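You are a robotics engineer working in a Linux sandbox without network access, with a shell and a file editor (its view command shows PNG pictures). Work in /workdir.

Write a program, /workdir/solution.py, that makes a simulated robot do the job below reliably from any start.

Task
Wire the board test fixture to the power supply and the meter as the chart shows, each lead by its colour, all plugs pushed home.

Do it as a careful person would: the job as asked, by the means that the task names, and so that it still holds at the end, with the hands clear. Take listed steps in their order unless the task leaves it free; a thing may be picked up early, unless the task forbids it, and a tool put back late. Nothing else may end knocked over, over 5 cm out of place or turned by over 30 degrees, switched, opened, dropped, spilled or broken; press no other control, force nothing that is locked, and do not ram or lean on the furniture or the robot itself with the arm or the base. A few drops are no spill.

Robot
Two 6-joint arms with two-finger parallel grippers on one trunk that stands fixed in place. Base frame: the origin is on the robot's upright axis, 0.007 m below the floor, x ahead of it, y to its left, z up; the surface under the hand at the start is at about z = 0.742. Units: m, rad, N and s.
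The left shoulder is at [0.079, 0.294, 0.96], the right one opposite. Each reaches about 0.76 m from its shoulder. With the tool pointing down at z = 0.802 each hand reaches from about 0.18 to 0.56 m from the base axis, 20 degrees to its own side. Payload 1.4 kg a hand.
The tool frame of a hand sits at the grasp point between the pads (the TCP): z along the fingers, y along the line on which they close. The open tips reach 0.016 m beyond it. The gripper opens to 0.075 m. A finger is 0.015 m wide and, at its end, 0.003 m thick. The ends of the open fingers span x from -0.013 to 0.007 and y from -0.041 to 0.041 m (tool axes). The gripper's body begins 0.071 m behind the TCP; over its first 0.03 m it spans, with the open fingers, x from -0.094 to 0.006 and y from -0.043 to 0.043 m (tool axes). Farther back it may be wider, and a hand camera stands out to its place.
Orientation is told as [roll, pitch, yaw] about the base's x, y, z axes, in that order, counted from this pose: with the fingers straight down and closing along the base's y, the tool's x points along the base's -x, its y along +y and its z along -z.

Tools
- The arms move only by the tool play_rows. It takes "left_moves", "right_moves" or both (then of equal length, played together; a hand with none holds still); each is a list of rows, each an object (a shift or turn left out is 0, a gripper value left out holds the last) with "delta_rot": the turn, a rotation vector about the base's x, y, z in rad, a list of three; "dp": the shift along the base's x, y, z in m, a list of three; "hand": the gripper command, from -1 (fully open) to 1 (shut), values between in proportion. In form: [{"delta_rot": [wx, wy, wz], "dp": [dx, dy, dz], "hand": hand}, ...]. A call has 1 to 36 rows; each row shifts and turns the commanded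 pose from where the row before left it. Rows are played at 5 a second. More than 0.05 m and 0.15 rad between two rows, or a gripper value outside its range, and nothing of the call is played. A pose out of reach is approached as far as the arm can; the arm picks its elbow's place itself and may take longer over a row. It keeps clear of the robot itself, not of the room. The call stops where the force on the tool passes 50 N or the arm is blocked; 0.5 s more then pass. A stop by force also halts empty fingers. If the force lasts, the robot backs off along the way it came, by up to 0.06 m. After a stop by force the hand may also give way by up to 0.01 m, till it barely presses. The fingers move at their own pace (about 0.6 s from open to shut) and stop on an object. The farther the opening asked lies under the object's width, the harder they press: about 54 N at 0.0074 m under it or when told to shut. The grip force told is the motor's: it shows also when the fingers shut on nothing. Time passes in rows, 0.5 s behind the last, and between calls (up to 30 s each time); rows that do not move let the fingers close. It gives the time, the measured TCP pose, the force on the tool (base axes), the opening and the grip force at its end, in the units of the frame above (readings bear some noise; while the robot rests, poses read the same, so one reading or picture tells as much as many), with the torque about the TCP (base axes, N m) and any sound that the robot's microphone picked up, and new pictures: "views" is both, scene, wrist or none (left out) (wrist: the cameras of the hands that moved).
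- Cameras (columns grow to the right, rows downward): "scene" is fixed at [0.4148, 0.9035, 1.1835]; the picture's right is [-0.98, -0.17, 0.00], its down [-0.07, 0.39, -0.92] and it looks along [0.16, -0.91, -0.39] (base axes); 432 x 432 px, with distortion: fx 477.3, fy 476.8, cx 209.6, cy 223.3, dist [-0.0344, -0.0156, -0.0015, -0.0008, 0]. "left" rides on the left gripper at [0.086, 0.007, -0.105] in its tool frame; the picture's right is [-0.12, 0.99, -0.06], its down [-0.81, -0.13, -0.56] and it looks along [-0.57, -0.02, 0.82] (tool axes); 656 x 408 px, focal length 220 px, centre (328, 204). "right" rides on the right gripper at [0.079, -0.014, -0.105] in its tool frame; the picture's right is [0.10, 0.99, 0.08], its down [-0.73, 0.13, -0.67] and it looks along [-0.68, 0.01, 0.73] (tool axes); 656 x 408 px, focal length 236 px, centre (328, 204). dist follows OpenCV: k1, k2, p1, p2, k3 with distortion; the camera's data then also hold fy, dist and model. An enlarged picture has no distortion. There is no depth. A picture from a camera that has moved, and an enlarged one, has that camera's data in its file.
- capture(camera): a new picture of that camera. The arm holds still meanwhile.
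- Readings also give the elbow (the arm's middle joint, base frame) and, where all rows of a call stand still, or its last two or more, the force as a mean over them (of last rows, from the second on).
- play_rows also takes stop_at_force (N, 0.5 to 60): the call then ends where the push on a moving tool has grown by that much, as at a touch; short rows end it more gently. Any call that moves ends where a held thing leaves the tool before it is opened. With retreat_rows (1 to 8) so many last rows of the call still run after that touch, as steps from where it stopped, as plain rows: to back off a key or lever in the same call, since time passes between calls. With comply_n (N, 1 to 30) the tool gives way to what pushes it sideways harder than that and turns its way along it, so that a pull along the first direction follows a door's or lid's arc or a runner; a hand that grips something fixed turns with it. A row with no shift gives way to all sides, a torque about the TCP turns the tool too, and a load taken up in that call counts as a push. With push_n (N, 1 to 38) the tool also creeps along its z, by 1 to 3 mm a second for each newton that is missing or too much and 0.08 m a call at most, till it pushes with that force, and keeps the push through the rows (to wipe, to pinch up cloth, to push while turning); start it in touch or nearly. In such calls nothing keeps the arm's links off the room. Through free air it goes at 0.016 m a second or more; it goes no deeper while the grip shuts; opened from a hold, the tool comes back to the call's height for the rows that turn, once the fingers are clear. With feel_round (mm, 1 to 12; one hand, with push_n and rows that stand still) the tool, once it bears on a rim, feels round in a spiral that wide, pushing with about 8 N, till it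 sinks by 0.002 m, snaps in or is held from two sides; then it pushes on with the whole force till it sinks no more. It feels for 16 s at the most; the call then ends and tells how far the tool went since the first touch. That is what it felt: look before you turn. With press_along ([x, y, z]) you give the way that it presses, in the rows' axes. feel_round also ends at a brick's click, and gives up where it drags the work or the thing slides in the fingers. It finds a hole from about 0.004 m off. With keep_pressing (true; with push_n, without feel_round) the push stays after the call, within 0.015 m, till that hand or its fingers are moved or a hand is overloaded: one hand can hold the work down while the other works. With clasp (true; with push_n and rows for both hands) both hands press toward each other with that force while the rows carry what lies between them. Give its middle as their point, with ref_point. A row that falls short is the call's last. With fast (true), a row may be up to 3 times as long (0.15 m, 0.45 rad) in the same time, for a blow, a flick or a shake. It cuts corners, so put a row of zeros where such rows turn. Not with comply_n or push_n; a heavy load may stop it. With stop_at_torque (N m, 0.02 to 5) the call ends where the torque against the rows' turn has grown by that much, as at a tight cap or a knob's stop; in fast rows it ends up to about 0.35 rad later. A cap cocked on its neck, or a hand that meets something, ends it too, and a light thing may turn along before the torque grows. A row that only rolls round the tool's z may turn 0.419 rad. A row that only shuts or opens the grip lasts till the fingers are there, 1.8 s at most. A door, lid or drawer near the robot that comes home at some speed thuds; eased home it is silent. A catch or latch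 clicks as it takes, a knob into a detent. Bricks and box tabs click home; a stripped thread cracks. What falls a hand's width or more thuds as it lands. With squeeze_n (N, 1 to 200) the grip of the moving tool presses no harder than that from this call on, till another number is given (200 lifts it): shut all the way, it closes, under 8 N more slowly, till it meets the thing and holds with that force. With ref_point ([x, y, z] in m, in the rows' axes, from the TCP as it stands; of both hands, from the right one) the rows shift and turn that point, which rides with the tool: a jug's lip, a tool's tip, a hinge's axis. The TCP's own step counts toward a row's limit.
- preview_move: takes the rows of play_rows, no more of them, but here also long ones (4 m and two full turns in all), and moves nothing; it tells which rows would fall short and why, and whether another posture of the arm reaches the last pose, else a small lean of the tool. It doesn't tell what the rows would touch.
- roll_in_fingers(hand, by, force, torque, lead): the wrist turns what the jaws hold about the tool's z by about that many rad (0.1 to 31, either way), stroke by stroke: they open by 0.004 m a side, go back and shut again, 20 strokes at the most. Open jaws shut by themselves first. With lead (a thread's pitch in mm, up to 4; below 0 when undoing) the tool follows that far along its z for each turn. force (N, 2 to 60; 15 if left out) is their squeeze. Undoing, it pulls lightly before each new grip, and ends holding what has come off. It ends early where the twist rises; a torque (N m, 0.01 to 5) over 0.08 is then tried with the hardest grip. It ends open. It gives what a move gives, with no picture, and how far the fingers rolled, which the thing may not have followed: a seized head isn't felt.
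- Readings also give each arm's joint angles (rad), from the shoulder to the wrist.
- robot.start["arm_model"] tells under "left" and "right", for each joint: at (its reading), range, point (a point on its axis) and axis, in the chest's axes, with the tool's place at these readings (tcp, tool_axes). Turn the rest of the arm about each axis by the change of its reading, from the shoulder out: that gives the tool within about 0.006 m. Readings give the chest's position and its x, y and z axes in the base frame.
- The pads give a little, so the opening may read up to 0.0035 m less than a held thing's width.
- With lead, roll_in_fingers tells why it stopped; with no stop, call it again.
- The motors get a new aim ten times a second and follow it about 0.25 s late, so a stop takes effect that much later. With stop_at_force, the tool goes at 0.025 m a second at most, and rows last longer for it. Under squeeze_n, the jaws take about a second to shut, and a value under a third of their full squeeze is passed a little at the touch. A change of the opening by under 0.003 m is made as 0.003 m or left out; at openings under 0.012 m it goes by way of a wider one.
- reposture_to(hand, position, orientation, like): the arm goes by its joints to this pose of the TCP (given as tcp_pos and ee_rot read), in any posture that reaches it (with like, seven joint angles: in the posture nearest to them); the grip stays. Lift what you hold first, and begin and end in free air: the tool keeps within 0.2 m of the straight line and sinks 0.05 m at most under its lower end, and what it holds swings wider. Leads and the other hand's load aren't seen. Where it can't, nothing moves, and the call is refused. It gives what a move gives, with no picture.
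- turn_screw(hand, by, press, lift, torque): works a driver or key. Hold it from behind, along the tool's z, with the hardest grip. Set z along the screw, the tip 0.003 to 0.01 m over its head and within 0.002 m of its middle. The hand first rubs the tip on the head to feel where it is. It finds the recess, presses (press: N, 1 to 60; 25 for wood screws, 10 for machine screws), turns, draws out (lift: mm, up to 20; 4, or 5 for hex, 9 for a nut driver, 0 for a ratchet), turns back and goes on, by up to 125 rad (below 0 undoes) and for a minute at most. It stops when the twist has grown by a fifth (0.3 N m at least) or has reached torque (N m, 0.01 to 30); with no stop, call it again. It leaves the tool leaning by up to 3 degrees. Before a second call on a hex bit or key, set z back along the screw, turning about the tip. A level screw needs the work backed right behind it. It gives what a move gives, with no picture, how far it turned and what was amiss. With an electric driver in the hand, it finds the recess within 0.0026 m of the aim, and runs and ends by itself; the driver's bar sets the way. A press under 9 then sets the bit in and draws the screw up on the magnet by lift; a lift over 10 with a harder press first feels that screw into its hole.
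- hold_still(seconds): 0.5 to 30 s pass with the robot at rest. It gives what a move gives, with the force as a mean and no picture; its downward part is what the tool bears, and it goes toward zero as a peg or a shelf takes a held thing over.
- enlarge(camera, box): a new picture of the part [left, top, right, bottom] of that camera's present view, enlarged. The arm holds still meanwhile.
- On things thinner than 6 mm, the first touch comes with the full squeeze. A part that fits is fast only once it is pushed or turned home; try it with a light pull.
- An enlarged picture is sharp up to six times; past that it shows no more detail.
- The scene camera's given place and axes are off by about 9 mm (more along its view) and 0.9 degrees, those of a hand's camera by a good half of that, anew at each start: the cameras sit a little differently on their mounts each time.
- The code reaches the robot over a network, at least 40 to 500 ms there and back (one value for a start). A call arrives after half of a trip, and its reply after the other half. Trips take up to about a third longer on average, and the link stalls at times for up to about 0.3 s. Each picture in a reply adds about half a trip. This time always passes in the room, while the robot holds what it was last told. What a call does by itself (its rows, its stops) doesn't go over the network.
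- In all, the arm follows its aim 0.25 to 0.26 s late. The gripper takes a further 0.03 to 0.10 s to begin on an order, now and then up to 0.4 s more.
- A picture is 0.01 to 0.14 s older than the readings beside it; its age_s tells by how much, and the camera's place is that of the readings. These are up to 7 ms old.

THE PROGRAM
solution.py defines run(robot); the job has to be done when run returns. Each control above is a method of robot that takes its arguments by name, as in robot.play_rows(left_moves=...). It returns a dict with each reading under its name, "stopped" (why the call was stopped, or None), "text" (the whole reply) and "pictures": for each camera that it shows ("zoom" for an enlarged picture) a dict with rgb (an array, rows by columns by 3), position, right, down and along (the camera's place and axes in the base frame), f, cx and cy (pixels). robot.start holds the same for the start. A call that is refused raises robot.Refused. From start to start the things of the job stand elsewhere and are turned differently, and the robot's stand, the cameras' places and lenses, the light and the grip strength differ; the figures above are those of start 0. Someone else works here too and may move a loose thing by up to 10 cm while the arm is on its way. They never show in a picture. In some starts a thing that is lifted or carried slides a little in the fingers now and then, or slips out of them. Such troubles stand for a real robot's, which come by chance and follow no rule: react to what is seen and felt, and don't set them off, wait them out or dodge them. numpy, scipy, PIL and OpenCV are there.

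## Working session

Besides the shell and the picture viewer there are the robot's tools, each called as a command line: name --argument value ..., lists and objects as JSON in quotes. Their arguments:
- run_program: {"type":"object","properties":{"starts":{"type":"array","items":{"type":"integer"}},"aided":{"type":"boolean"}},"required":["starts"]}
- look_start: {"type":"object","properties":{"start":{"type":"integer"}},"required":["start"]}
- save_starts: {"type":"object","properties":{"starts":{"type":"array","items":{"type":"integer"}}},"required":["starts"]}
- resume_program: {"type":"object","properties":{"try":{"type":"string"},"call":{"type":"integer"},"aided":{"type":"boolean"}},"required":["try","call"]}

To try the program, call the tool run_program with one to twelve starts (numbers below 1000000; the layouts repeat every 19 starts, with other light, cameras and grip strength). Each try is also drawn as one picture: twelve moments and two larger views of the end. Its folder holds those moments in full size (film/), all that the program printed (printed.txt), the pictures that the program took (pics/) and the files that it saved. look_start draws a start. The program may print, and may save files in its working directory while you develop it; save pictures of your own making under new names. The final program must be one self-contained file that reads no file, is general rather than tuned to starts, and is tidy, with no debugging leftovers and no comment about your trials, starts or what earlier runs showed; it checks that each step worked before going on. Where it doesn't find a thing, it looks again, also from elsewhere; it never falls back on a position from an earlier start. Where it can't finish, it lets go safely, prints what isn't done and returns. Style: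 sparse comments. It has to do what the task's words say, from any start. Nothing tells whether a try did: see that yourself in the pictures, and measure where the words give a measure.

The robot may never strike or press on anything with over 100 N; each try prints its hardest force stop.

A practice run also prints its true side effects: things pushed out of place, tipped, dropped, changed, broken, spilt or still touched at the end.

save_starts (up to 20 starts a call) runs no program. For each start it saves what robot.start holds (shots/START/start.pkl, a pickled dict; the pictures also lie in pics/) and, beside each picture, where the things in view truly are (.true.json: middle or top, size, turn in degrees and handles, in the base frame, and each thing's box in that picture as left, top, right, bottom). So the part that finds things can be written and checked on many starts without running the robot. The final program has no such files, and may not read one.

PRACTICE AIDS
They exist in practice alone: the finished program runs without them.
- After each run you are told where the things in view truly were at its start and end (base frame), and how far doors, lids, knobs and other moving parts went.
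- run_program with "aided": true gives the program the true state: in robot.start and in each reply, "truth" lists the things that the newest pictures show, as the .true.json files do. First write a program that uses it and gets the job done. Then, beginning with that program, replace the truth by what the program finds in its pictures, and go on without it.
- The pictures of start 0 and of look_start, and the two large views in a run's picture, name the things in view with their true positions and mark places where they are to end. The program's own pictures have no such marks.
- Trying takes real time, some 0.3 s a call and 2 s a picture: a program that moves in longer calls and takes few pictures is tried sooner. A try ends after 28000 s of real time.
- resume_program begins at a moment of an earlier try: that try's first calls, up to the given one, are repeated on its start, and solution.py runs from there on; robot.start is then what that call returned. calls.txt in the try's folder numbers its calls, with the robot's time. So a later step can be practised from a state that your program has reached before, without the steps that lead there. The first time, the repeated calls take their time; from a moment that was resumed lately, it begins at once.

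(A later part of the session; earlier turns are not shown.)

```bash
cd /workdir && cat src/30_panel.py src/35_chart.py src/38_shape.py; cut -c1-200 src/15_prints.py | head -30; cut -c1-200 src/16_chartprint.py | head
```

```text
# ---------------------------------------------------------------- instruments

# Width, depth and height of each case and the places of its sockets, in mm at scale 1.
CASES = {
    "supply": ((132, 151, 49.1), {"PLUS": (-40, -46), "MINUS": (0, -46), "USB": (40, -46)}),
    "fixture": ((166, 109, 30), {"PLUS": (-60, -28), "MINUS": (-20, -28), "CHARGE": (20, -28), "PROBE": (60, -28)}),
    "meter": ((94, 156, 41.4), {"VOLTS": (-22, -48), "AMPS": (22, -48)}),
}
FITTINGS = {"supply": (-22, 22, -24, 24), "fixture": (-72, 72, -4, 48), "meter": (-24, 24, -26, 24)}
SLOTS = {"USB": (2.45, 6.2), "CHARGE": (1.7, 4.5)}
DOT = 0.2 * MM
ART = np.array([[DOT, 0, -431.5 * DOT], [0, -DOT, 399.5 * DOT], [0, 0, 1]])


def unpack(code, rows, columns):
    bits = np.unpackbits(np.frombuffer(zlib.decompress(base64.b64decode(code)), np.uint8))
    return np.bitwise_xor.accumulate(bits[:rows * columns].reshape(rows, columns), axis=0)


class Panel:
    """The top face of an instrument: its print, its sockets and where it stands."""

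    def __init__(self, name):
        self.name = name
        self.size = np.array(CASES[name][0]) * MM
        self.sockets = {label: np.array([x, y, 0]) * MM for label, (x, y) in CASES[name][1].items()}
        self.place = None
        self.patches = []
        art = np.zeros((800, 864), np.float32)
        x, y = np.meshgrid((np.arange(864) - 431.5) / 5, (399.5 - np.arange(800)) / 5)
        for label, (sx, sy) in CASES[name][1].items():
            r = np.hypot(x - sx, y - sy)
            if label == "MINUS":
                art += (r < 3.1) & (r > 2.3)
                self.patches.append((sx - 6, sx + 6, sy - 6, sy + 6))
                continue
            hole = r < 2.2
            if label in SLOTS:
                hole = (abs(x - sx) < SLOTS[label][0] + 0.2) & (abs(y - sy) < SLOTS[label][1] + 0.2)
            art += 0.85 * ((r < 10.08) & ~hole)
            self.patches.append((sx - 14, sx + 14, sy - 12.5, sy + 14))
        for (x0, x1, y0, y1), code in PRINT[name].values():
            art[400 - 5 * y1:400 - 5 * y0, 432 + 5 * x0:432 + 5 * x1] = unpack(code, 5 * (y1 - y0), 5 * (x1 - x0))
            cuts = np.linspace(x0, x1, round((x1 - x0) / 19) + 1)
            self.patches += [(a, b, y0, y1) for a, b in zip(cuts, cuts[1:])]
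        self.patches = np.array([[(a, c), (b, c), (b, d), (a, d)] for a, b, c, d in self.patches]) * MM
        self.arts = [cv2.resize(art, None, fx=0.5 ** k, fy=0.5 ** k, interpolation=cv2.INTER_AREA) for k in range(4)]

    def frame(self, bench, place=None):
        """Panel to world, with the scale in it."""
        x, y, yaw = self.place if place is None else place
        return pose(rz(yaw) * bench.scale, [x, y, bench.z + self.size[2] * bench.scale])

    def draw(self, H, size):
        """The print as a camera would see it through the homography H."""
        middle = self.patches.mean(axis=(0, 1))
        ends = cv2.perspectiveTransform(np.array([[middle, middle + [DOT, 0], middle + [0, DOT]]]), H)[0]
        per_dot = np.linalg.norm(ends[1:] - ends[0], axis=1).max()
        over = 3 if per_dot < 0.8 else 2
        level = int(np.clip(np.floor(-np.log2(per_dot * over)), 0, 3))
        k = 2 ** level
        coarse = np.array([[k, 0, (k - 1) / 2], [0, k, (k - 1) / 2], [0, 0, 1]])
        fine = np.array([[over, 0, (over - 1) / 2], [0, over, (over - 1) / 2], [0, 0, 1]])
        big = cv2.warpPerspective(self.arts[level], fine @ H @ ART @ coarse, (size[0] * over, size[1] * over))
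        return blur(cv2.resize(big, size, interpolation=cv2.INTER_AREA), 0.8)

    def scores(self, view, frame, reach):
        """For each patch of print in view: its middle, its expected pixel and its match at each shift."""
        corners = apply(frame, np.dstack([self.patches, np.zeros(self.patches.shape[:2])]))
        uv = view.project(corners)
        areas = np.array([cv2.contourArea(np.float32(np.clip(quad, -1e4, 1e4))) for quad in uv])
        seen = np.flatnonzero(view.shows(corners, -reach // 3).all(axis=1) & (areas > 40))
        if len(seen) == 0 or view.T[2, 3] < frame[2, 3] + 5 * MM:
            return []
        low = np.floor(uv[seen].min(axis=(0, 1))).astype(int) - 2
        size = np.ceil(uv[seen].max(axis=(0, 1))).astype(int) + 3 - low
        model = self.draw(np.array([[1, 0, -low[0]], [0, 1, -low[1]], [0, 0, 1]]) @ view.homography(frame), tuple(size))
        pad = 2 * reach + 4
        grey = cv2.copyMakeBorder(blur(view.grey, 0.5), pad, pad, pad, pad, cv2.BORDER_REFLECT)
        found = []
        for i in seen:
            (x0, y0), (x1, y1) = np.floor(uv[i].min(axis=0)).astype(int), np.ceil(uv[i].max(axis=0)).astype(int) + 1
            mask = np.zeros((y1 - y0, x1 - x0), np.float32)
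            cv2.fillConvexPoly(mask, np.int32(np.round(uv[i] - [x0, y0])), 1.0)
            patch = model[y0 - low[1]:y1 - low[1], x0 - low[0]:x1 - low[0]]
            n = mask.sum()
            patch = (patch - (patch * mask).sum() / n) * mask
            area = grey[y0 + pad - reach:y1 + pad + reach, x0 + pad - reach:x1 + pad + reach]
            area = area - area.mean()
            dot, total, squares = (cv2.matchTemplate(a, b, cv2.TM_CCORR)
                                   for a, b in ((area, patch), (area, mask), (area * area, mask)))
            spread = np.sqrt(np.maximum(squares - total ** 2 / n, 16 * n))
            middle = np.r_[self.patches[i].mean(axis=0), 0]
            found.append((middle, view.project(apply(frame, middle)), dot / (spread * np.linalg.norm(patch) + 1e-6)))
        return found

    def match(self, view, frame, reach, least=0.75):
        """Points of the panel and the pixels at which the picture shows them."""
        found = self.scores(view, frame, reach)
        points, pixels = [], []
        if found:
            play = max(2, reach // 5)
            kernel = np.ones((2 * play + 1, 2 * play + 1))
            votes = sum(cv2.dilate(np.maximum(s - 0.5, 0) ** 2, kernel) for _, _, s in found)
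            x, y = cv2.minMaxLoc(blur(votes, play / 2))[3]
            x0, y0 = max(x - play - 2, 0), max(y - play - 2, 0)
            for middle, expected, s in found:
                score, at = summit(s[y0:y + play + 3, x0:x + play + 3])
                if score > least:
                    points.append(middle)
                    pixels.append(expected + at + [x0, y0] - reach)
        return np.reshape(points, (-1, 3)), np.reshape(pixels, (-1, 2))


def resect(view, points, pixels, prior, shift, twist):
    """The camera's pose from known points, held near the prior by so many m and rad."""
    noise = 0.12 * np.sqrt(view.f / 240)
    spread = np.repeat([shift, twist], 3)

    def errors(d):
        e = (view.project(points, nudged(prior, d * spread)) - pixels) / noise
        size = np.linalg.norm(e, axis=1, keepdims=True)
        return np.r_[(e / (1 + (size / 2) ** 2) ** 0.3).ravel(), d]

    d = least_squares(errors, gap(prior, view.T) / spread, max_nfev=25).x
    T = nudged(prior, d * spread)
    return T, np.linalg.norm(view.project(points, T) - pixels, axis=1) < 5 * noise


def track(view, panel, frame, slack):
    """Matches of a panel's print in a view whose pose may be off by the slack, in m at the panel."""
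    prior = view.T
    distance = max(np.linalg.norm(frame[:3, 3] - prior[:3, 3]), 0.1)
    reach = int(np.clip(slack * view.f / distance, 5, 70))
    try:
        for reach, least in ((reach, 0.62), (max(reach // 4, 4), 0.7), (3, 0.8)):
            points, pixels = panel.match(view, frame, reach, least)
            if len(points) < 3:
                return points[:0], pixels[:0]
            view.T, good = resect(view, apply(frame, points), pixels, prior, slack / 2, slack * 2)
    finally:
        view.T = prior
    if good.sum() < 3:
        good[:] = False
    return points[good], pixels[good]
# ---------------------------------------------------------------- the chart

# Where each socket's line ends on the chart, in mm from the middle of its lower edge.
TERMINALS = {
    ("supply", "PLUS"): (-70, 192), ("supply", "MINUS"): (-70, 150), ("supply", "USB"): (-70, 108),
    ("meter", "VOLTS"): (-70, 30), ("fixture", "PLUS"): (70, 192), ("fixture", "MINUS"): (70, 150),
    ("fixture", "CHARGE"): (70, 108), ("fixture", "PROBE"): (70, 30),
}
INKS = {"red": (0.9, 0.25, 0.25), "black": (0.25, 0.25, 0.25), "white": (1.0, 1.0, 1.0), "yellow": (1.0, 0.8, 0.25)}


def ripple(image):
    return blur(image, 0.8) - blur(image, 3)


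class Chart:
    """The wiring chart. Its place is x, y and yaw of the middle of its lower edge, and its scale."""

    def __init__(self):
        self.ink = np.float32(unpack(CHART_PRINT, 149, 210))
        self.place = None

    @staticmethod
    def frame(place, z):
        return pose(rz(place[2]) @ rx(60 * DEG) * place[3], [place[0], place[1], z + 2 * MM])

    def sheet(self, view, image, place, z, dot, width=0.42):
        plane = self.frame(place, z) @ pose(np.diag([dot, -dot, dot]), [(dot - width) / 2, 0.298 - dot / 2, 0])
        flat, valid = view.flatten(image, plane, (round(width / dot), round(0.298 / dot)))
        return flat * (valid if flat.ndim == 2 else valid[..., None])

    def locate(self, view, z, middle, yaw):
        """Look for the chart behind a point, facing about that way. True if it is there."""
        shade, free = -np.log(blur(view.grey, 0.7) + 15), np.float32(view.unhidden())

        def match(place, dot, width=0.42):
            model = ripple(cv2.resize(self.ink, (round(0.42 / dot), round(0.298 / dot)), interpolation=cv2.INTER_AREA))
            valid = cv2.erode(self.sheet(view, free, place, z, dot, width), np.ones((7, 7)))
            flat = np.clip(ripple(self.sheet(view, shade, place, z, dot, width)), -0.25, 0.25) * valid
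            near = np.float32(blur(abs(model), 2) > 0.02)
            power = cv2.matchTemplate(flat ** 2, near, cv2.TM_CCORR)[0] + 0.5
            return cv2.matchTemplate(flat, model, cv2.TM_CCORR)[0] / np.sqrt(power * (model ** 2).sum())

        guesses = []
        for angle, depth, scale in itertools.product(yaw + np.arange(-32, 33, 4) * DEG, np.arange(0, 0.4, 0.012),
                                                     (0.94, 0.98, 1.02, 1.06)):
            scores = match(np.r_[middle + rz(angle)[:2, 1] * depth, angle, scale], 6 * MM, 0.96)
            aside = (np.argmax(scores) * 6 * MM - 0.27) * scale
            guesses.append((scores.max(), np.r_[middle + rz(angle)[:2, :2] @ [aside, depth], angle, scale]))
        place = max(guesses, key=lambda guess: guess[0])[1]
        for dot in (6 * MM, 2 * MM):
            simplex = place + np.vstack([np.zeros(4), np.diag([1, 1, 4, 3]) * dot])
            fit = minimize(lambda x: -match(x, dot)[0], place, method="Nelder-Mead",
                           options={"initial_simplex": simplex, "maxfev": 200})
            place = fit.x
        self.score = -fit.fun
        if -fit.fun > 0.5:
            self.place = place
        return -fit.fun > 0.5

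    def read(self, view, z):
        """The two sockets that the chart joins with each colour; None if the view does not show them all."""
        rgb = self.sheet(view, np.float32(view.rgb), self.place, z, 2 * MM)
        free = self.sheet(view, view.unhidden(), self.place, z, 2 * MM)
        misfit = []
        for x, y in TERMINALS.values():
            row, column = 148 - y // 2, 105 + x // 2
            word = np.s_[row - 7:row + 8, 14:56] if x < 0 else np.s_[row - 7:row + 8, 154:198]
            if not free[row - 7:row + 8, column - 3:column + 4].all() or not free[word].all():
                return None
            if np.corrcoef(ripple(rgb.max(axis=2))[word].ravel(), ripple(self.ink)[word].ravel())[0, 1] > -0.5:
                return None
            ink = rgb[row:row + 2, column - 3:column + 4].mean(axis=(0, 1))
            paper = rgb[row + 5:row + 8, column - 3:column + 4].mean(axis=(0, 1))
            misfit.append([length(np.log((ink + 5) / (paper + 5) / colour)) ** 2 for colour in INKS.values()])
        wiring = {colour: [] for colour in INKS}
        for first in (0, 4):
            for row, colour in zip(*linear_sum_assignment(misfit[first:first + 4])):
                wiring[list(INKS)[colour]].append(list(TERMINALS)[first + row])
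        return wiring
# ---------------------------------------------------------------- shapes

# A finger's sections in the tool's frame: z, x of its slanting back, thickness. Its straight edge is at x = 6 mm.
FINGER = np.array([(-49, -94, 22), (-42, -75, 19), (-28, -50, 13), (-10, -31, 7), (16, -5, 3)]) * MM
PALM = np.array([(x, y, -74, 16) for x in (-84, -58, -32, -6) for y in (-33, -11, 11, 33)]
                + [(-44, 0, z, 32) for z in (-105, -135, -170)] + [(-82, 0, -96, 20)]) * MM


def finger_balls(pitch):
    """Balls that fill a finger whose pad lies at y = 0, no closer together than the pitch."""
    balls, z = [], 14.4 * MM
    while z > -64 * MM:
        back, thickness = (np.interp(z, FINGER[:, 0], FINGER[:, i]) for i in (1, 2))
        r = thickness / 2
        step = max(1.2 * r, pitch)
        first, last = back + 1.3 * r, 6 * MM - r
        balls += [(x, r, z, r) for x in np.linspace(first, last, int((last - first) / step) + 2)]
        z -= step
    return np.array(balls)


FINGER_BALLS = {False: finger_balls(16 * MM), True: finger_balls(3 * MM)}


def carried(T, balls):
    centres = apply(T, balls[:, :3])
    return np.concatenate([centres, np.broadcast_to(balls[:, 3:], centres.shape[:-1] + (1,))], axis=-1)


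def strung(a, b, shares, radius):
    """Balls along the lines from a to b."""
    centres = a[..., None, :] + (b - a)[..., None, :] * np.reshape(shares, (-1, 1))
    return np.concatenate([centres, np.full(centres.shape[:-1] + (1,), radius)], axis=-1)


def apart(a, b):
    """The least gap between two sets of balls; either may come as a stack of sets."""
    a, b = np.float32(a), np.float32(b)
    p, q = a[..., :3], np.swapaxes(b[..., :3], -1, -2)
    squares = (p * p).sum(axis=-1, keepdims=True) + (q * q).sum(axis=-2, keepdims=True) - 2 * p @ q
    return (np.sqrt(np.maximum(squares, 0)) - 1.15 * (a[..., 3:] + b[..., None, :, 3])).min(axis=(-1, -2))


def screened(eye, points, balls):
    """Which of the points the balls hide from the eye."""
    rays, centres = points - eye, balls[:, :3] - eye
    along = unit(rays) @ centres.T
    inside = length(centres) ** 2 - along ** 2 < (balls[:, 3] * 1.1 + 0.5 * MM) ** 2
    return (inside & (along > 0.02) & (along < length(rays)[..., None])).any(axis=-1)


class Space:
    """What the arms must keep off: a level floor and named blocks."""

    def __init__(self):
        self.floor = 0.85
        self.blocks = {}
        self.put("yoke", pose(), (-0.1, -0.405, 0.815), (0.162, 0.405, 0.895))
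        self.put("trunk", pose(), (-0.1, -0.1, 0.0), (0.08, 0.1, 1.8))
        for y in (-0.3, 0.3):
            self.put(("shoulder", y), pose(p=(0.06, y, 0)), (-0.04, -0.04, 0.8), (0.045, 0.04, 0.99))

    def put(self, name, T, low, high):
        self.blocks[name] = inverse(T @ pose(p=np.add(low, high) / 2)), np.subtract(high, low) / 2

    def distance(self, points):
        flat = np.float32(points).reshape(-1, 3).T
        least = flat[2] - np.float32(self.floor)
        for T, half in self.blocks.values():
            d = abs(np.float32(T[:3, :3]) @ flat + np.float32(T[:3, 3:])) - np.float32(half)[:, None]
            least = np.minimum(least, np.sqrt((np.maximum(d, 0) ** 2).sum(axis=0)) + np.minimum(d.max(axis=0), 0))
        return least.reshape(np.shape(points)[:-1])

    def clearance(self, balls):
        return (self.distance(balls[..., :3]) - 1.15 * balls[..., 3]).min(axis=-1)

    def hides(self, eye, points):
        """Which of the points the blocks hide from the eye."""
        hidden = np.zeros(np.shape(points)[:-1], bool)
        for T, half in self.blocks.values():
            start = apply(T, eye)
            way = apply(T, points) - start + 1e-9
            a, b = (-half - start) / way, (half - start) / way
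            enter, leave = np.minimum(a, b).max(axis=-1), np.maximum(a, b).min(axis=-1)
            hidden |= (enter < leave) & (enter > 0) & (leave < 1)
        return hidden
PRINT = {
    "fixture": {
        "PLUS": ((-78, -43, -52, -41),
            "eNrNVDFywyAQXCSPRKGxKV1kbOUHKl14xnpKnuAyna/Ms3gKT8gLROAQCiDazEQFHKuD29tFAv7r01ur0X676EoQbn75WAGfkGcXacJw"
            "xgmXkH5ct5EfPtCGVZMc6CCxR2UVHUtUrmczarNcPAwnCpPxpynsG9NiDdQhFJA5B1mT4N3U0HvSaHzmqoQRjWwVx2VuIPiMy0P67pLl"
            "RLat2VNwDdy4ZoeZUnTwM3uXot1e82MudnSNIppywHYe5XQD+y5rsF1znnnf2pd52MSxTTMqxajoe6sI3vRfpQXKqa5k1RuZa+06FBhn"
            "Ga9IMExg8goO0Fva1S5uMALUL6kqTcOMqSS1Oh9v9C86Cyr8Dt+IQ6cUFeyihk/ngiNv1jBe1DfvL7GW1qn5Wpii/rs/ww8QaTL2"),
        "MINUS": ((-39, -2, -52, -41),
            "eNrdVEFOwzAQHDem8QHBHjmgNogPcOwJwk/6jHLCVT9mlY/kCZG49FAV1l7bcZI+AGGpijpZz8zOrgL8//PAP3UBPt0aG+AVJ+CM+rtn"
            "GBYt0fa5Q2MPwB6PWHq4CTcbkzgIXBkgmIKaECvDUQXsqxYTI5QgE6niqc9lVebXyrbzbrSWmzTRZKSZAJG9K6xkTXs9q/S+TVKC3obH"
            "i/y7yRLKReEt83mJcEFjNaIcEurFXzOStD7x7DtrsphDohy6WkrnlGJKfXRSSJM27+WmGiYgZ1eiWROVTRlK8uPYXJR0o1FR3gzxs7ua"
            "6vtxMsYh5tmEPdwKq6XUpla8qbzLs534cKDqYMsG/bZWMJp33bsyunRi4jNv5yJgBm7mJLwhGbzdR+rWB7Hxg9gCb/YJX9Vd3WN94rHz"
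            "qvWVk+BXOYkfNldf/tQ34RcJ8TKQ"),
        "CHARGE": ((1, 39, -52, -41),
            "eNrtUztyhDAMfTKeXReZ2F1SZBafIMMJiI/CMVI6Va7FUcgNKCl2cOQPXsi2KVfDYEnW5/EkgIf8o3werLMvyvMFPbSnK9qwgH4mCnyC"
            "xhMkHFSMecMrhhyucJJJsdEgv/kdpOGDkmFUdEQRh6bWVVVPNp0SFDxoFdBh4qwx1/OpllKyFJK4pXJNp2xBw8hiwyElCLxsQY0vsFDR"
            "5tSEXsnDbZKPJX9shkxhPtLnuqJ0N5+0HoGx6nAIlbv3vdg7Dy1MXVMMU/AHL3aelkliZLXmeeYyfa3wXj8vUlyilCFZRxLJ+YOg5ba0"
            "q+nc4NJtgqBUsxG0isqLMmiZmLDuR8uaiX1za37GhFqUSZbAp9wpw/nizek2/2CcZO4N7wLIb0ToNS7m94he+2bmefBiXh+/cZJf9ak6"
            "+Q=="),
        "PROBE": ((41, 79, -52, -41),
            "eNrtUjtuwzAMfYqFRENQa+wQIDpCx27WUXKEnqDW0XQUHyFjBiMqSUm2lbTdC/TB1o+P5CMl4B8/45BmdCkFYLjlxZhSBBx6WKgJB5xk"
            "sSNyYI+OB48Ljry4LJGYgEijyYQKLaOVbwsjPoFTFWcG5x6vWqs7hRgnoE93MQS/Y+brvslqVU4WguYQvqbNcyhpHrKSm6XPV22/gUM4"
            "kUfc+Gwny3le1EuNWq+7Pt2K+m6YSrAclJn9LO0Ma5u2MpeT4xqf63Kunje97zYdrHjD5hqiQ8pGop6jJFluVTyvtAm1aUo1itT3/dHM"
            "U89GY9Y7bWCNlgoeXKgwIxWwubkAf/rQ9Ez5XbDApeDwAme38kWOViW0RmMz9WE2wWlH7ynq4kME54ucfW7veyF+0j8Cd1EypEQzDX8c"
            "X8DwRU8="),
    },
    "supply": {
        "PLUS": ((-57, -23, -69, -57),
            "eNrdVDtyhDAMlbU72MXOLCVFJusj5AA7WR+FI6RMFx+NMsfYI1BSZHAkzEcyXCAxDAhZen56sgH4X+P0w4+URrBsfUW49nCDIc+2IrIB"
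            "EyejUk6osxU2pwPA1VrGeY0xmoHb2fHW88umuM14aE6cj9CgSvcSM3/gcanGlh4Of98Hzoyizj7E9EdOG0tPTZivGdQIRcj+nFBM9BLT"
# The lettering of the chart without its coloured lines, 2 mm a dot.
CHART_PRINT = (
    "eNrtV01oG0cU/nZ2LW2cZVdOTBBmI41btQ20BMUuJE6NtJXa4EKhguTSHoLbhJxNkoMDxhn/VDEhxk5PMTREJT302GMuhXVSqCmUuj3lFjlJS3tT"
    "3R4UYpy8mbWbHUWG0Et60IOdffO+N+/tzHvzZhZ4aWQdMRw7Q4zXyIrx4tqm8eRec/NiI5lJX21+baVHSYWlU9QiCMCCCqnawgC3vyeuMLIOTMys"
    "uMPF5J0FBOAFUvyQkACl0iKpEms4yJNUEg+BVI4epQGSA7PdpMJlD+s2gql1yW2UhYluiEfgKBAOIQ0pGy4N5mROdKnuR4sCoS85LzxLLRtxgX5T"
    "6qewh4YwMm3IbsAwQt8tJ23leAY5Ze8qTLIlP/SDJikWsD4SWDNzQPEmNT1ynNEj3QeHZsAAhyQJJ8WZJcbK4sBQqJYuad4a2oCfbU6YFkaXhZOw"
    "lM8O/WcqnJp4VB2NCcw/D9+9UZAMEvO67vhr35o35XpziuUnGtS79aZU47viQJL0jx4h5h30va2bq1OYMyrhkq6OBOe7gln5CcurykCMXsE3Ng3E"
    "/JywEnHAfus9/xjlFnw/CJudwBoWUvW4wJu1Ug0V4VszOKbp9jH7tmIoUAc1hATeNl8bbXHB+NabNTT5ZbCx7Qh/piE/CpxVzOtANYgjwzVuKkEC"
    "3Gnxw51I1VgLH+pz/O1XJTBgXLkdB0yjefeM4sSk77WYsxOd7HhGVOfT2tK5Z/Y6EzL09x98uqRtPi6PHiURMFvrrjBltgX9wDUtRHQeqGPFotZv"
    "yR/gSxmPaRtpoW/yCnwpEZ/DWNWHdEfmyPKrrVNhZVWK7P6B7/RygtJpWYIGTv9QzGqOflpyJ4udE+RFykm1UNwxhSo83s2UDjUeRKXH+EsrQbvf"
```

```bash
cd /workdir && cat src/40_arm.py src/50_bench.py
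```

```text
# ---------------------------------------------------------------- arms

UPPER_ARM, FOREARM, WRIST, ELBOW_BEND = 0.264, 0.25227, 0.074, 0.2403
WRIST_TO_TCP = np.array([0.044, 0.0, 0.1663])
# What may be wrong with the readings: joint zeros, sag under gravity, camera mount, shoulder mount.
ERROR_MEAN = np.r_[0, 0, 5, 25, 0, 0, 0.8, 0, 12, 14, [0] * 6, 10, 0, 0, 0, -15, 0] * 1e-3
ERROR_SPREAD = np.r_[15, 15, 15, 35, 35, 35, 1, 2, 4, 4, 4, 4, 4, 6, 6, 6, 12, 12, 10, 15, 15, 8] * 1e-3


class Arm:
    """One arm's kinematics: as its motors tell it, and as calibrated by its camera."""

    def __init__(self, side, start):
        self.side = side
        self.sign = 1 if side == "right" else -1
        model = start["arm_model"][side]
        self.limits = np.delete(model["range"], 2, axis=0)
        self.shoulder = np.r_[model["point"][0][:2], round(start["chest position"][2], 3)]
        self.errors = ERROR_MEAN.copy()
        self.update(start)
        self.aim = self.read
        self.plug = self.hold = None
        self.lens = View(start["pictures"][side])
        self.mount = inverse(self.read) @ self.lens.read

    def update(self, reply):
        R = Rotation.from_euler("xyz", reply[self.side + "_ee_rot"]).as_matrix() @ DOWN
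        self.read = pose(R, reply[self.side + "_tcp_pos"])
        self.q = self.joints(self.read)
        self.opening = reply[self.side + "_gripper_width"]
        self.force = np.array(reply.get(self.side + "_mean force", reply[self.side + "_wrist_force"]))

    def chain(self, q):
        """Shoulder, elbow, wrist joint and wrist centre, and the tool's pose, for any array of postures."""
        q = np.moveaxis(np.asarray(q, float), -1, 0)
        pitches = np.stack([q[1], q[1] + q[2] - ELBOW_BEND, q[1] + q[2] + q[3]], axis=-1)
        out = turns(2, self.sign * q[0])
        links = np.sin(pitches)[..., None] * out[..., None, :, 0] + np.cos(pitches)[..., None] * UP
        links = np.concatenate([0.02 * out[..., None, :, 0], links * [[UPPER_ARM], [FOREARM], [WRIST]]], axis=-2)
        points = self.shoulder + np.cumsum(links, axis=-2)
        T = np.zeros(q.shape[1:] + (4, 4))
        T[..., :3, :3] = (out @ turns(1, pitches[..., 2]) @ turns(0, self.sign * (q[4] - np.pi / 2))
                          @ turns(2, self.sign * q[5]))
        T[..., :3, 3] = points[..., 3, :] + T[..., :3, :3] @ WRIST_TO_TCP
        T[..., 3, 3] = 1
        return points, T

    def joints(self, T):
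        """The posture for any array of poses as read; NaN where out of reach."""
        w = T[..., :3, 3] - T[..., :3, :3] @ WRIST_TO_TCP - self.shoulder
        swing = np.arctan2(w[..., 1], w[..., 0])
        M = turns(2, -swing) @ T[..., :3, :3]
        pitch = np.arctan2(M[..., 0, 2], M[..., 2, 2]) % (2 * np.pi)
        r = np.hypot(w[..., 0], w[..., 1]) - 0.02 - WRIST * np.sin(pitch)
        z = w[..., 2] - WRIST * np.cos(pitch)
        k = (r * r + z * z - UPPER_ARM ** 2 - FOREARM ** 2) / (2 * UPPER_ARM * FOREARM)
        bend = np.arccos(np.where(abs(k) < 1, k, np.nan))
        lift = np.arctan2(r, z) - np.arctan2(FOREARM * np.sin(bend), UPPER_ARM + FOREARM * k)
        return np.stack([self.sign * swing, lift, bend + ELBOW_BEND, pitch - lift - bend - ELBOW_BEND,
                         np.pi / 2 - self.sign * np.arcsin(np.clip(M[..., 1, 2], -1, 1)),
                         self.sign * np.arctan2(M[..., 1, 0], M[..., 1, 1])], axis=-1)

    def ease(self, q):
        """How far postures are from a joint's limit or a stretched elbow, in rad."""
        room = np.minimum(q - self.limits[:, 0], self.limits[:, 1] - q).min(axis=-1)
        return np.nan_to_num(np.minimum(room, q[..., 2] - ELBOW_BEND - 0.3), nan=-1)

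    def true_tool(self, q, errors=None):
        e = self.errors if errors is None else errors
        q = np.asarray(q, float)
        pitch, side = q[..., 1] + q[..., 2] + q[..., 3], q[..., 4] - np.pi / 2
        wrist = (0.94 + 0.62 * np.cos(side)) * np.sin(pitch)
        elbow = wrist + 5.4 * np.sin(q[..., 1] + q[..., 2] - ELBOW_BEND)
        loads = np.stack([elbow + 8.8 * np.sin(q[..., 1]), elbow, wrist, 0.62 * np.sin(side) * np.cos(pitch)], axis=-1)
        q = q + e[:6]
        q[..., 1:5] += e[6:10] * loads
        middle = np.array([0.3, 0.0, 0.8])
        return nudged(pose(p=middle), e[16:22]) @ pose(p=-middle) @ self.chain(q)[1]

    def true_mount(self, errors=None):
        return nudged(self.mount, (self.errors if errors is None else errors)[10:16])

    def true_camera(self, q, errors=None):
        return self.true_tool(q, errors) @ self.true_mount(errors)

    def solve(self, T):
        """The postures that truly put the tool at these poses."""
        read = T
        for _ in range(4):
            read = read @ np.linalg.inv(self.true_tool(np.nan_to_num(self.joints(read)))) @ T
        q = self.joints(read)
        miss = abs(self.true_tool(np.nan_to_num(q)) - T).max(axis=(-1, -2))
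        return np.where(miss[..., None] < 0.002, q, np.nan)

    @property
    def tool(self):
        return self.true_tool(self.q)

    def hand(self, opening, fine=False):
        """Balls that fill the hand, in the tool's frame: camera, stalk, palm and fingers."""
        camera = apply(self.mount, [0, 0, -0.02])
        finger = FINGER_BALLS[fine] + [0, opening / 2, 0, 0]
        stalk = strung(camera, np.array([-0.044, 0, camera[2]]), (0.2, 0.35, 0.5, 0.65), 6 * MM)
        return np.vstack([np.r_[camera, 19 * MM], stalk, PALM, finger, finger * [1, -1, 1, 1]])

    def links(self, q):
        """Balls that fill the upper arm, the forearm and the wrist."""
        shoulder, elbow, wrist, centre = np.moveaxis(self.chain(q)[0], -2, 0)
        motor = centre + np.cross(rz(self.sign * q[..., 0])[..., 1], unit(wrist - centre))
        return np.concatenate([strung(shoulder, elbow, (0.45, 0.63, 0.81, 1.0), 0.045),
                               strung(elbow, wrist, (0.2, 0.4, 0.6, 0.8, 1.0), 0.042),
                               strung(centre, motor, (0.045, 0.07), 0.037)], axis=-2)

    def balls(self, q=None, opening=None, fine=False):
        q = self.q if q is None else q
        hand = self.hand(self.opening if opening is None else opening, fine)
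        return np.concatenate([carried(self.true_tool(q), hand), self.links(q)], axis=-2)
# ---------------------------------------------------------------- the bench

class Bench:
    """The table's height, the instruments on it, and the sightings that also calibrate the arms."""

    def __init__(self, arms, space):
        self.arms, self.space = arms, space
        self.chart = Chart()
        self.table = None
        self.z, self.scale = 0.735, 1.015
        self.panels = {name: Panel(name) for name in CASES}
        self.sightings = []

    def frame(self, name):
        return self.panels[name].frame(self)

    def placed(self):
        return [panel for panel in self.panels.values() if panel.place is not None]

    def row(self):
        """A frame in the middle of the row of instruments: x along it to the right, y to the back."""
        places = np.array([panel.place[:2] for panel in self.placed()])
        along = np.linalg.svd(places - places.mean(axis=0))[2][0]
        along *= np.sign(sum(np.cos(heading(along) - panel.place[2]) for panel in self.placed()))
        return pose(rz(heading(along)), np.r_[places.mean(axis=0), self.z])

    def furnish(self):
        """Enter what is known of the bench among the obstacles."""
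        for panel in self.placed():
            width, depth, height = panel.size * self.scale
            T = pose(rz(panel.place[2]), np.r_[panel.place[:2], self.z])
            self.space.put(panel.name, T, (-width / 2, -depth / 2, -0.01), (width / 2, depth / 2, height))
            (x0, x1, y0, y1) = np.array(FITTINGS[panel.name]) * MM * self.scale
            self.space.put((panel.name, "fitting"), T, (x0, y0, height - 0.01), (x1, y1, height + 6 * MM))
        if self.chart.place is not None:
            width, height = np.array([0.22, 0.305]) * self.chart.place[3]
            T = self.chart.frame(np.r_[self.chart.place[:3], 1], self.z)
            self.space.put("chart", T, (-width, -0.02, -0.02), (width, height, 0.006))
            self.space.put("easel", T, (-width, -0.02, -0.17), (width, 0.6 * height, 0))
        if self.table is not None:
            T, (left, right, front, back) = self.table
            self.space.put("right wall", T, (right - 0.004, -2, -1), (2, 2, 2))
            self.space.put("back wall", T, (-2, back, -1), (2, 2, 2))
            self.space.put("cabinet", T, (-2, -2, -1), (left - 0.005, 2, 0.115))

    def search(self, view, panel):
        """Where a view shows a panel, whichever way it is turned; None if it does not."""
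        dot = 1.5 * MM
        z = self.z + panel.size[2] * self.scale
        reach = 2.0 * (view.T[2, 3] - z)
        plane = pose(np.eye(3) * dot, np.r_[view.T[:2, 3] - reach, z])
        flat, valid = view.flatten(np.log(view.grey + 20), plane, (int(2 * reach / dot),) * 2)
        x, y, w, h = cv2.boundingRect(np.uint8(valid))
        if min(w, h) < 150:
            return None
        flat = (blur(flat, 1.0) - blur(flat, 5))[y:y + h, x:x + w]
        flat = flat / np.sqrt(blur(flat ** 2, 8) + 0.01) * valid[y:y + h, x:x + w]
        guesses = []
        for yaw in np.arange(-200, 20, 5) * DEG:
            H = rz(yaw) * self.scale / dot
            H[:, 2] = 70, 70, 1
            model = panel.draw(H, (141, 141))
            scores = cv2.filter2D(flat, -1, blur(model, 1.0) - blur(model, 5), borderType=cv2.BORDER_CONSTANT)
            for _ in range(2):
                _, score, _, at = cv2.minMaxLoc(scores)
                guesses.append((score, np.r_[apply(plane, [at[0] + x, at[1] + y, 0])[:2], yaw]))
                cv2.circle(scores, at, 15, 0, -1)
        guesses = [place for _, place in sorted(guesses, key=lambda guess: -guess[0])[:4]]
        counts = [len(track(view, panel, panel.frame(self, place), 0.012)[0]) for place in guesses]
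        return guesses[np.argmax(counts)] if max(counts) >= max(7, 0.45 * len(panel.patches)) else None

    def sight(self, view, slack):
        """The print of every placed panel that the view shows, as name: (points, pixels)."""
        seen = {panel.name: track(view, panel, panel.frame(self), slack) for panel in self.placed()}
        return {name: match for name, match in seen.items() if len(match[0]) >= 5}

    def points_of(self, seen, frames):
        return np.vstack([apply(frames[name], points) for name, (points, _) in seen.items()])

    def whitener(self, view, points):
        """Weights for a view's pixel errors that allow for the play in the arm's joints."""
        at = view.project(points)
        play = [nudged(view.T, d) for d in np.diag(np.repeat([0.4 * MM, 0.0015], 3))]
        play += [view.T @ inverse(view.arm.true_camera(view.q)) @ view.arm.true_camera(view.q + d)
                 for d in np.diag([0.003, 0, 0, 0.002, 0.002, 0.003])]
        J = np.array([(view.project(points, T) - at).ravel() for T in play])
        return np.linalg.inv(np.linalg.cholesky(J.T @ J + np.eye(at.size) * 0.15 ** 2 * view.f / 240))

    def adjust(self):
        """Fit the arms' errors, the table's height, the scale and the instruments' places to all sightings."""
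        panels = self.placed()
        sightings = [(view, seen) for view, seen in self.sightings if seen]
        frames = {panel.name: panel.frame(self) for panel in panels}
        weights = [self.whitener(view, self.points_of(seen, frames)) for view, seen in sightings]
        pixels = [np.vstack([uv for _, uv in seen.values()]) for _, seen in sightings]
        postures = np.array([view.q for view, _ in sightings])
        places = np.ravel([panel.place for panel in panels])
        mean = np.r_[ERROR_MEAN, ERROR_MEAN, 0.735, 1.015, places]
        spread = np.r_[ERROR_SPREAD, ERROR_SPREAD, 0.015, 0.03, [0.05, 0.05, 0.2] * len(panels)]

        def misfits(z):
            x = mean + z * spread
            self.z, self.scale = x[44:46]
            for i, arm in enumerate(self.arms):
                arm.errors = x[22 * i:22 * i + 22]
            for i, panel in enumerate(panels):
                panel.place = x[46 + 3 * i:49 + 3 * i]
                frames[panel.name] = panel.frame(self)
            cameras = {arm: arm.true_camera(postures) for arm in self.arms}
            return [weights[i] @ (view.project(self.points_of(seen, frames), cameras[view.arm][i]) - pixels[i]).ravel()
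                    for i, (view, seen) in enumerate(sightings)]

        def errors(z):
            return np.concatenate([e / (1 + np.mean(e ** 2) / 3) ** 0.3 for e in misfits(z)] + [z])

        now = np.r_[self.arms[0].errors, self.arms[1].errors, self.z, self.scale, places]
        left = misfits(least_squares(errors, (now - mean) / spread, max_nfev=12, ftol=1e-4).x)
        for view, _ in self.sightings:
            view.T = view.arm.true_camera(view.q)
        return np.array([np.sqrt(np.mean(e ** 2)) for e in left])
```

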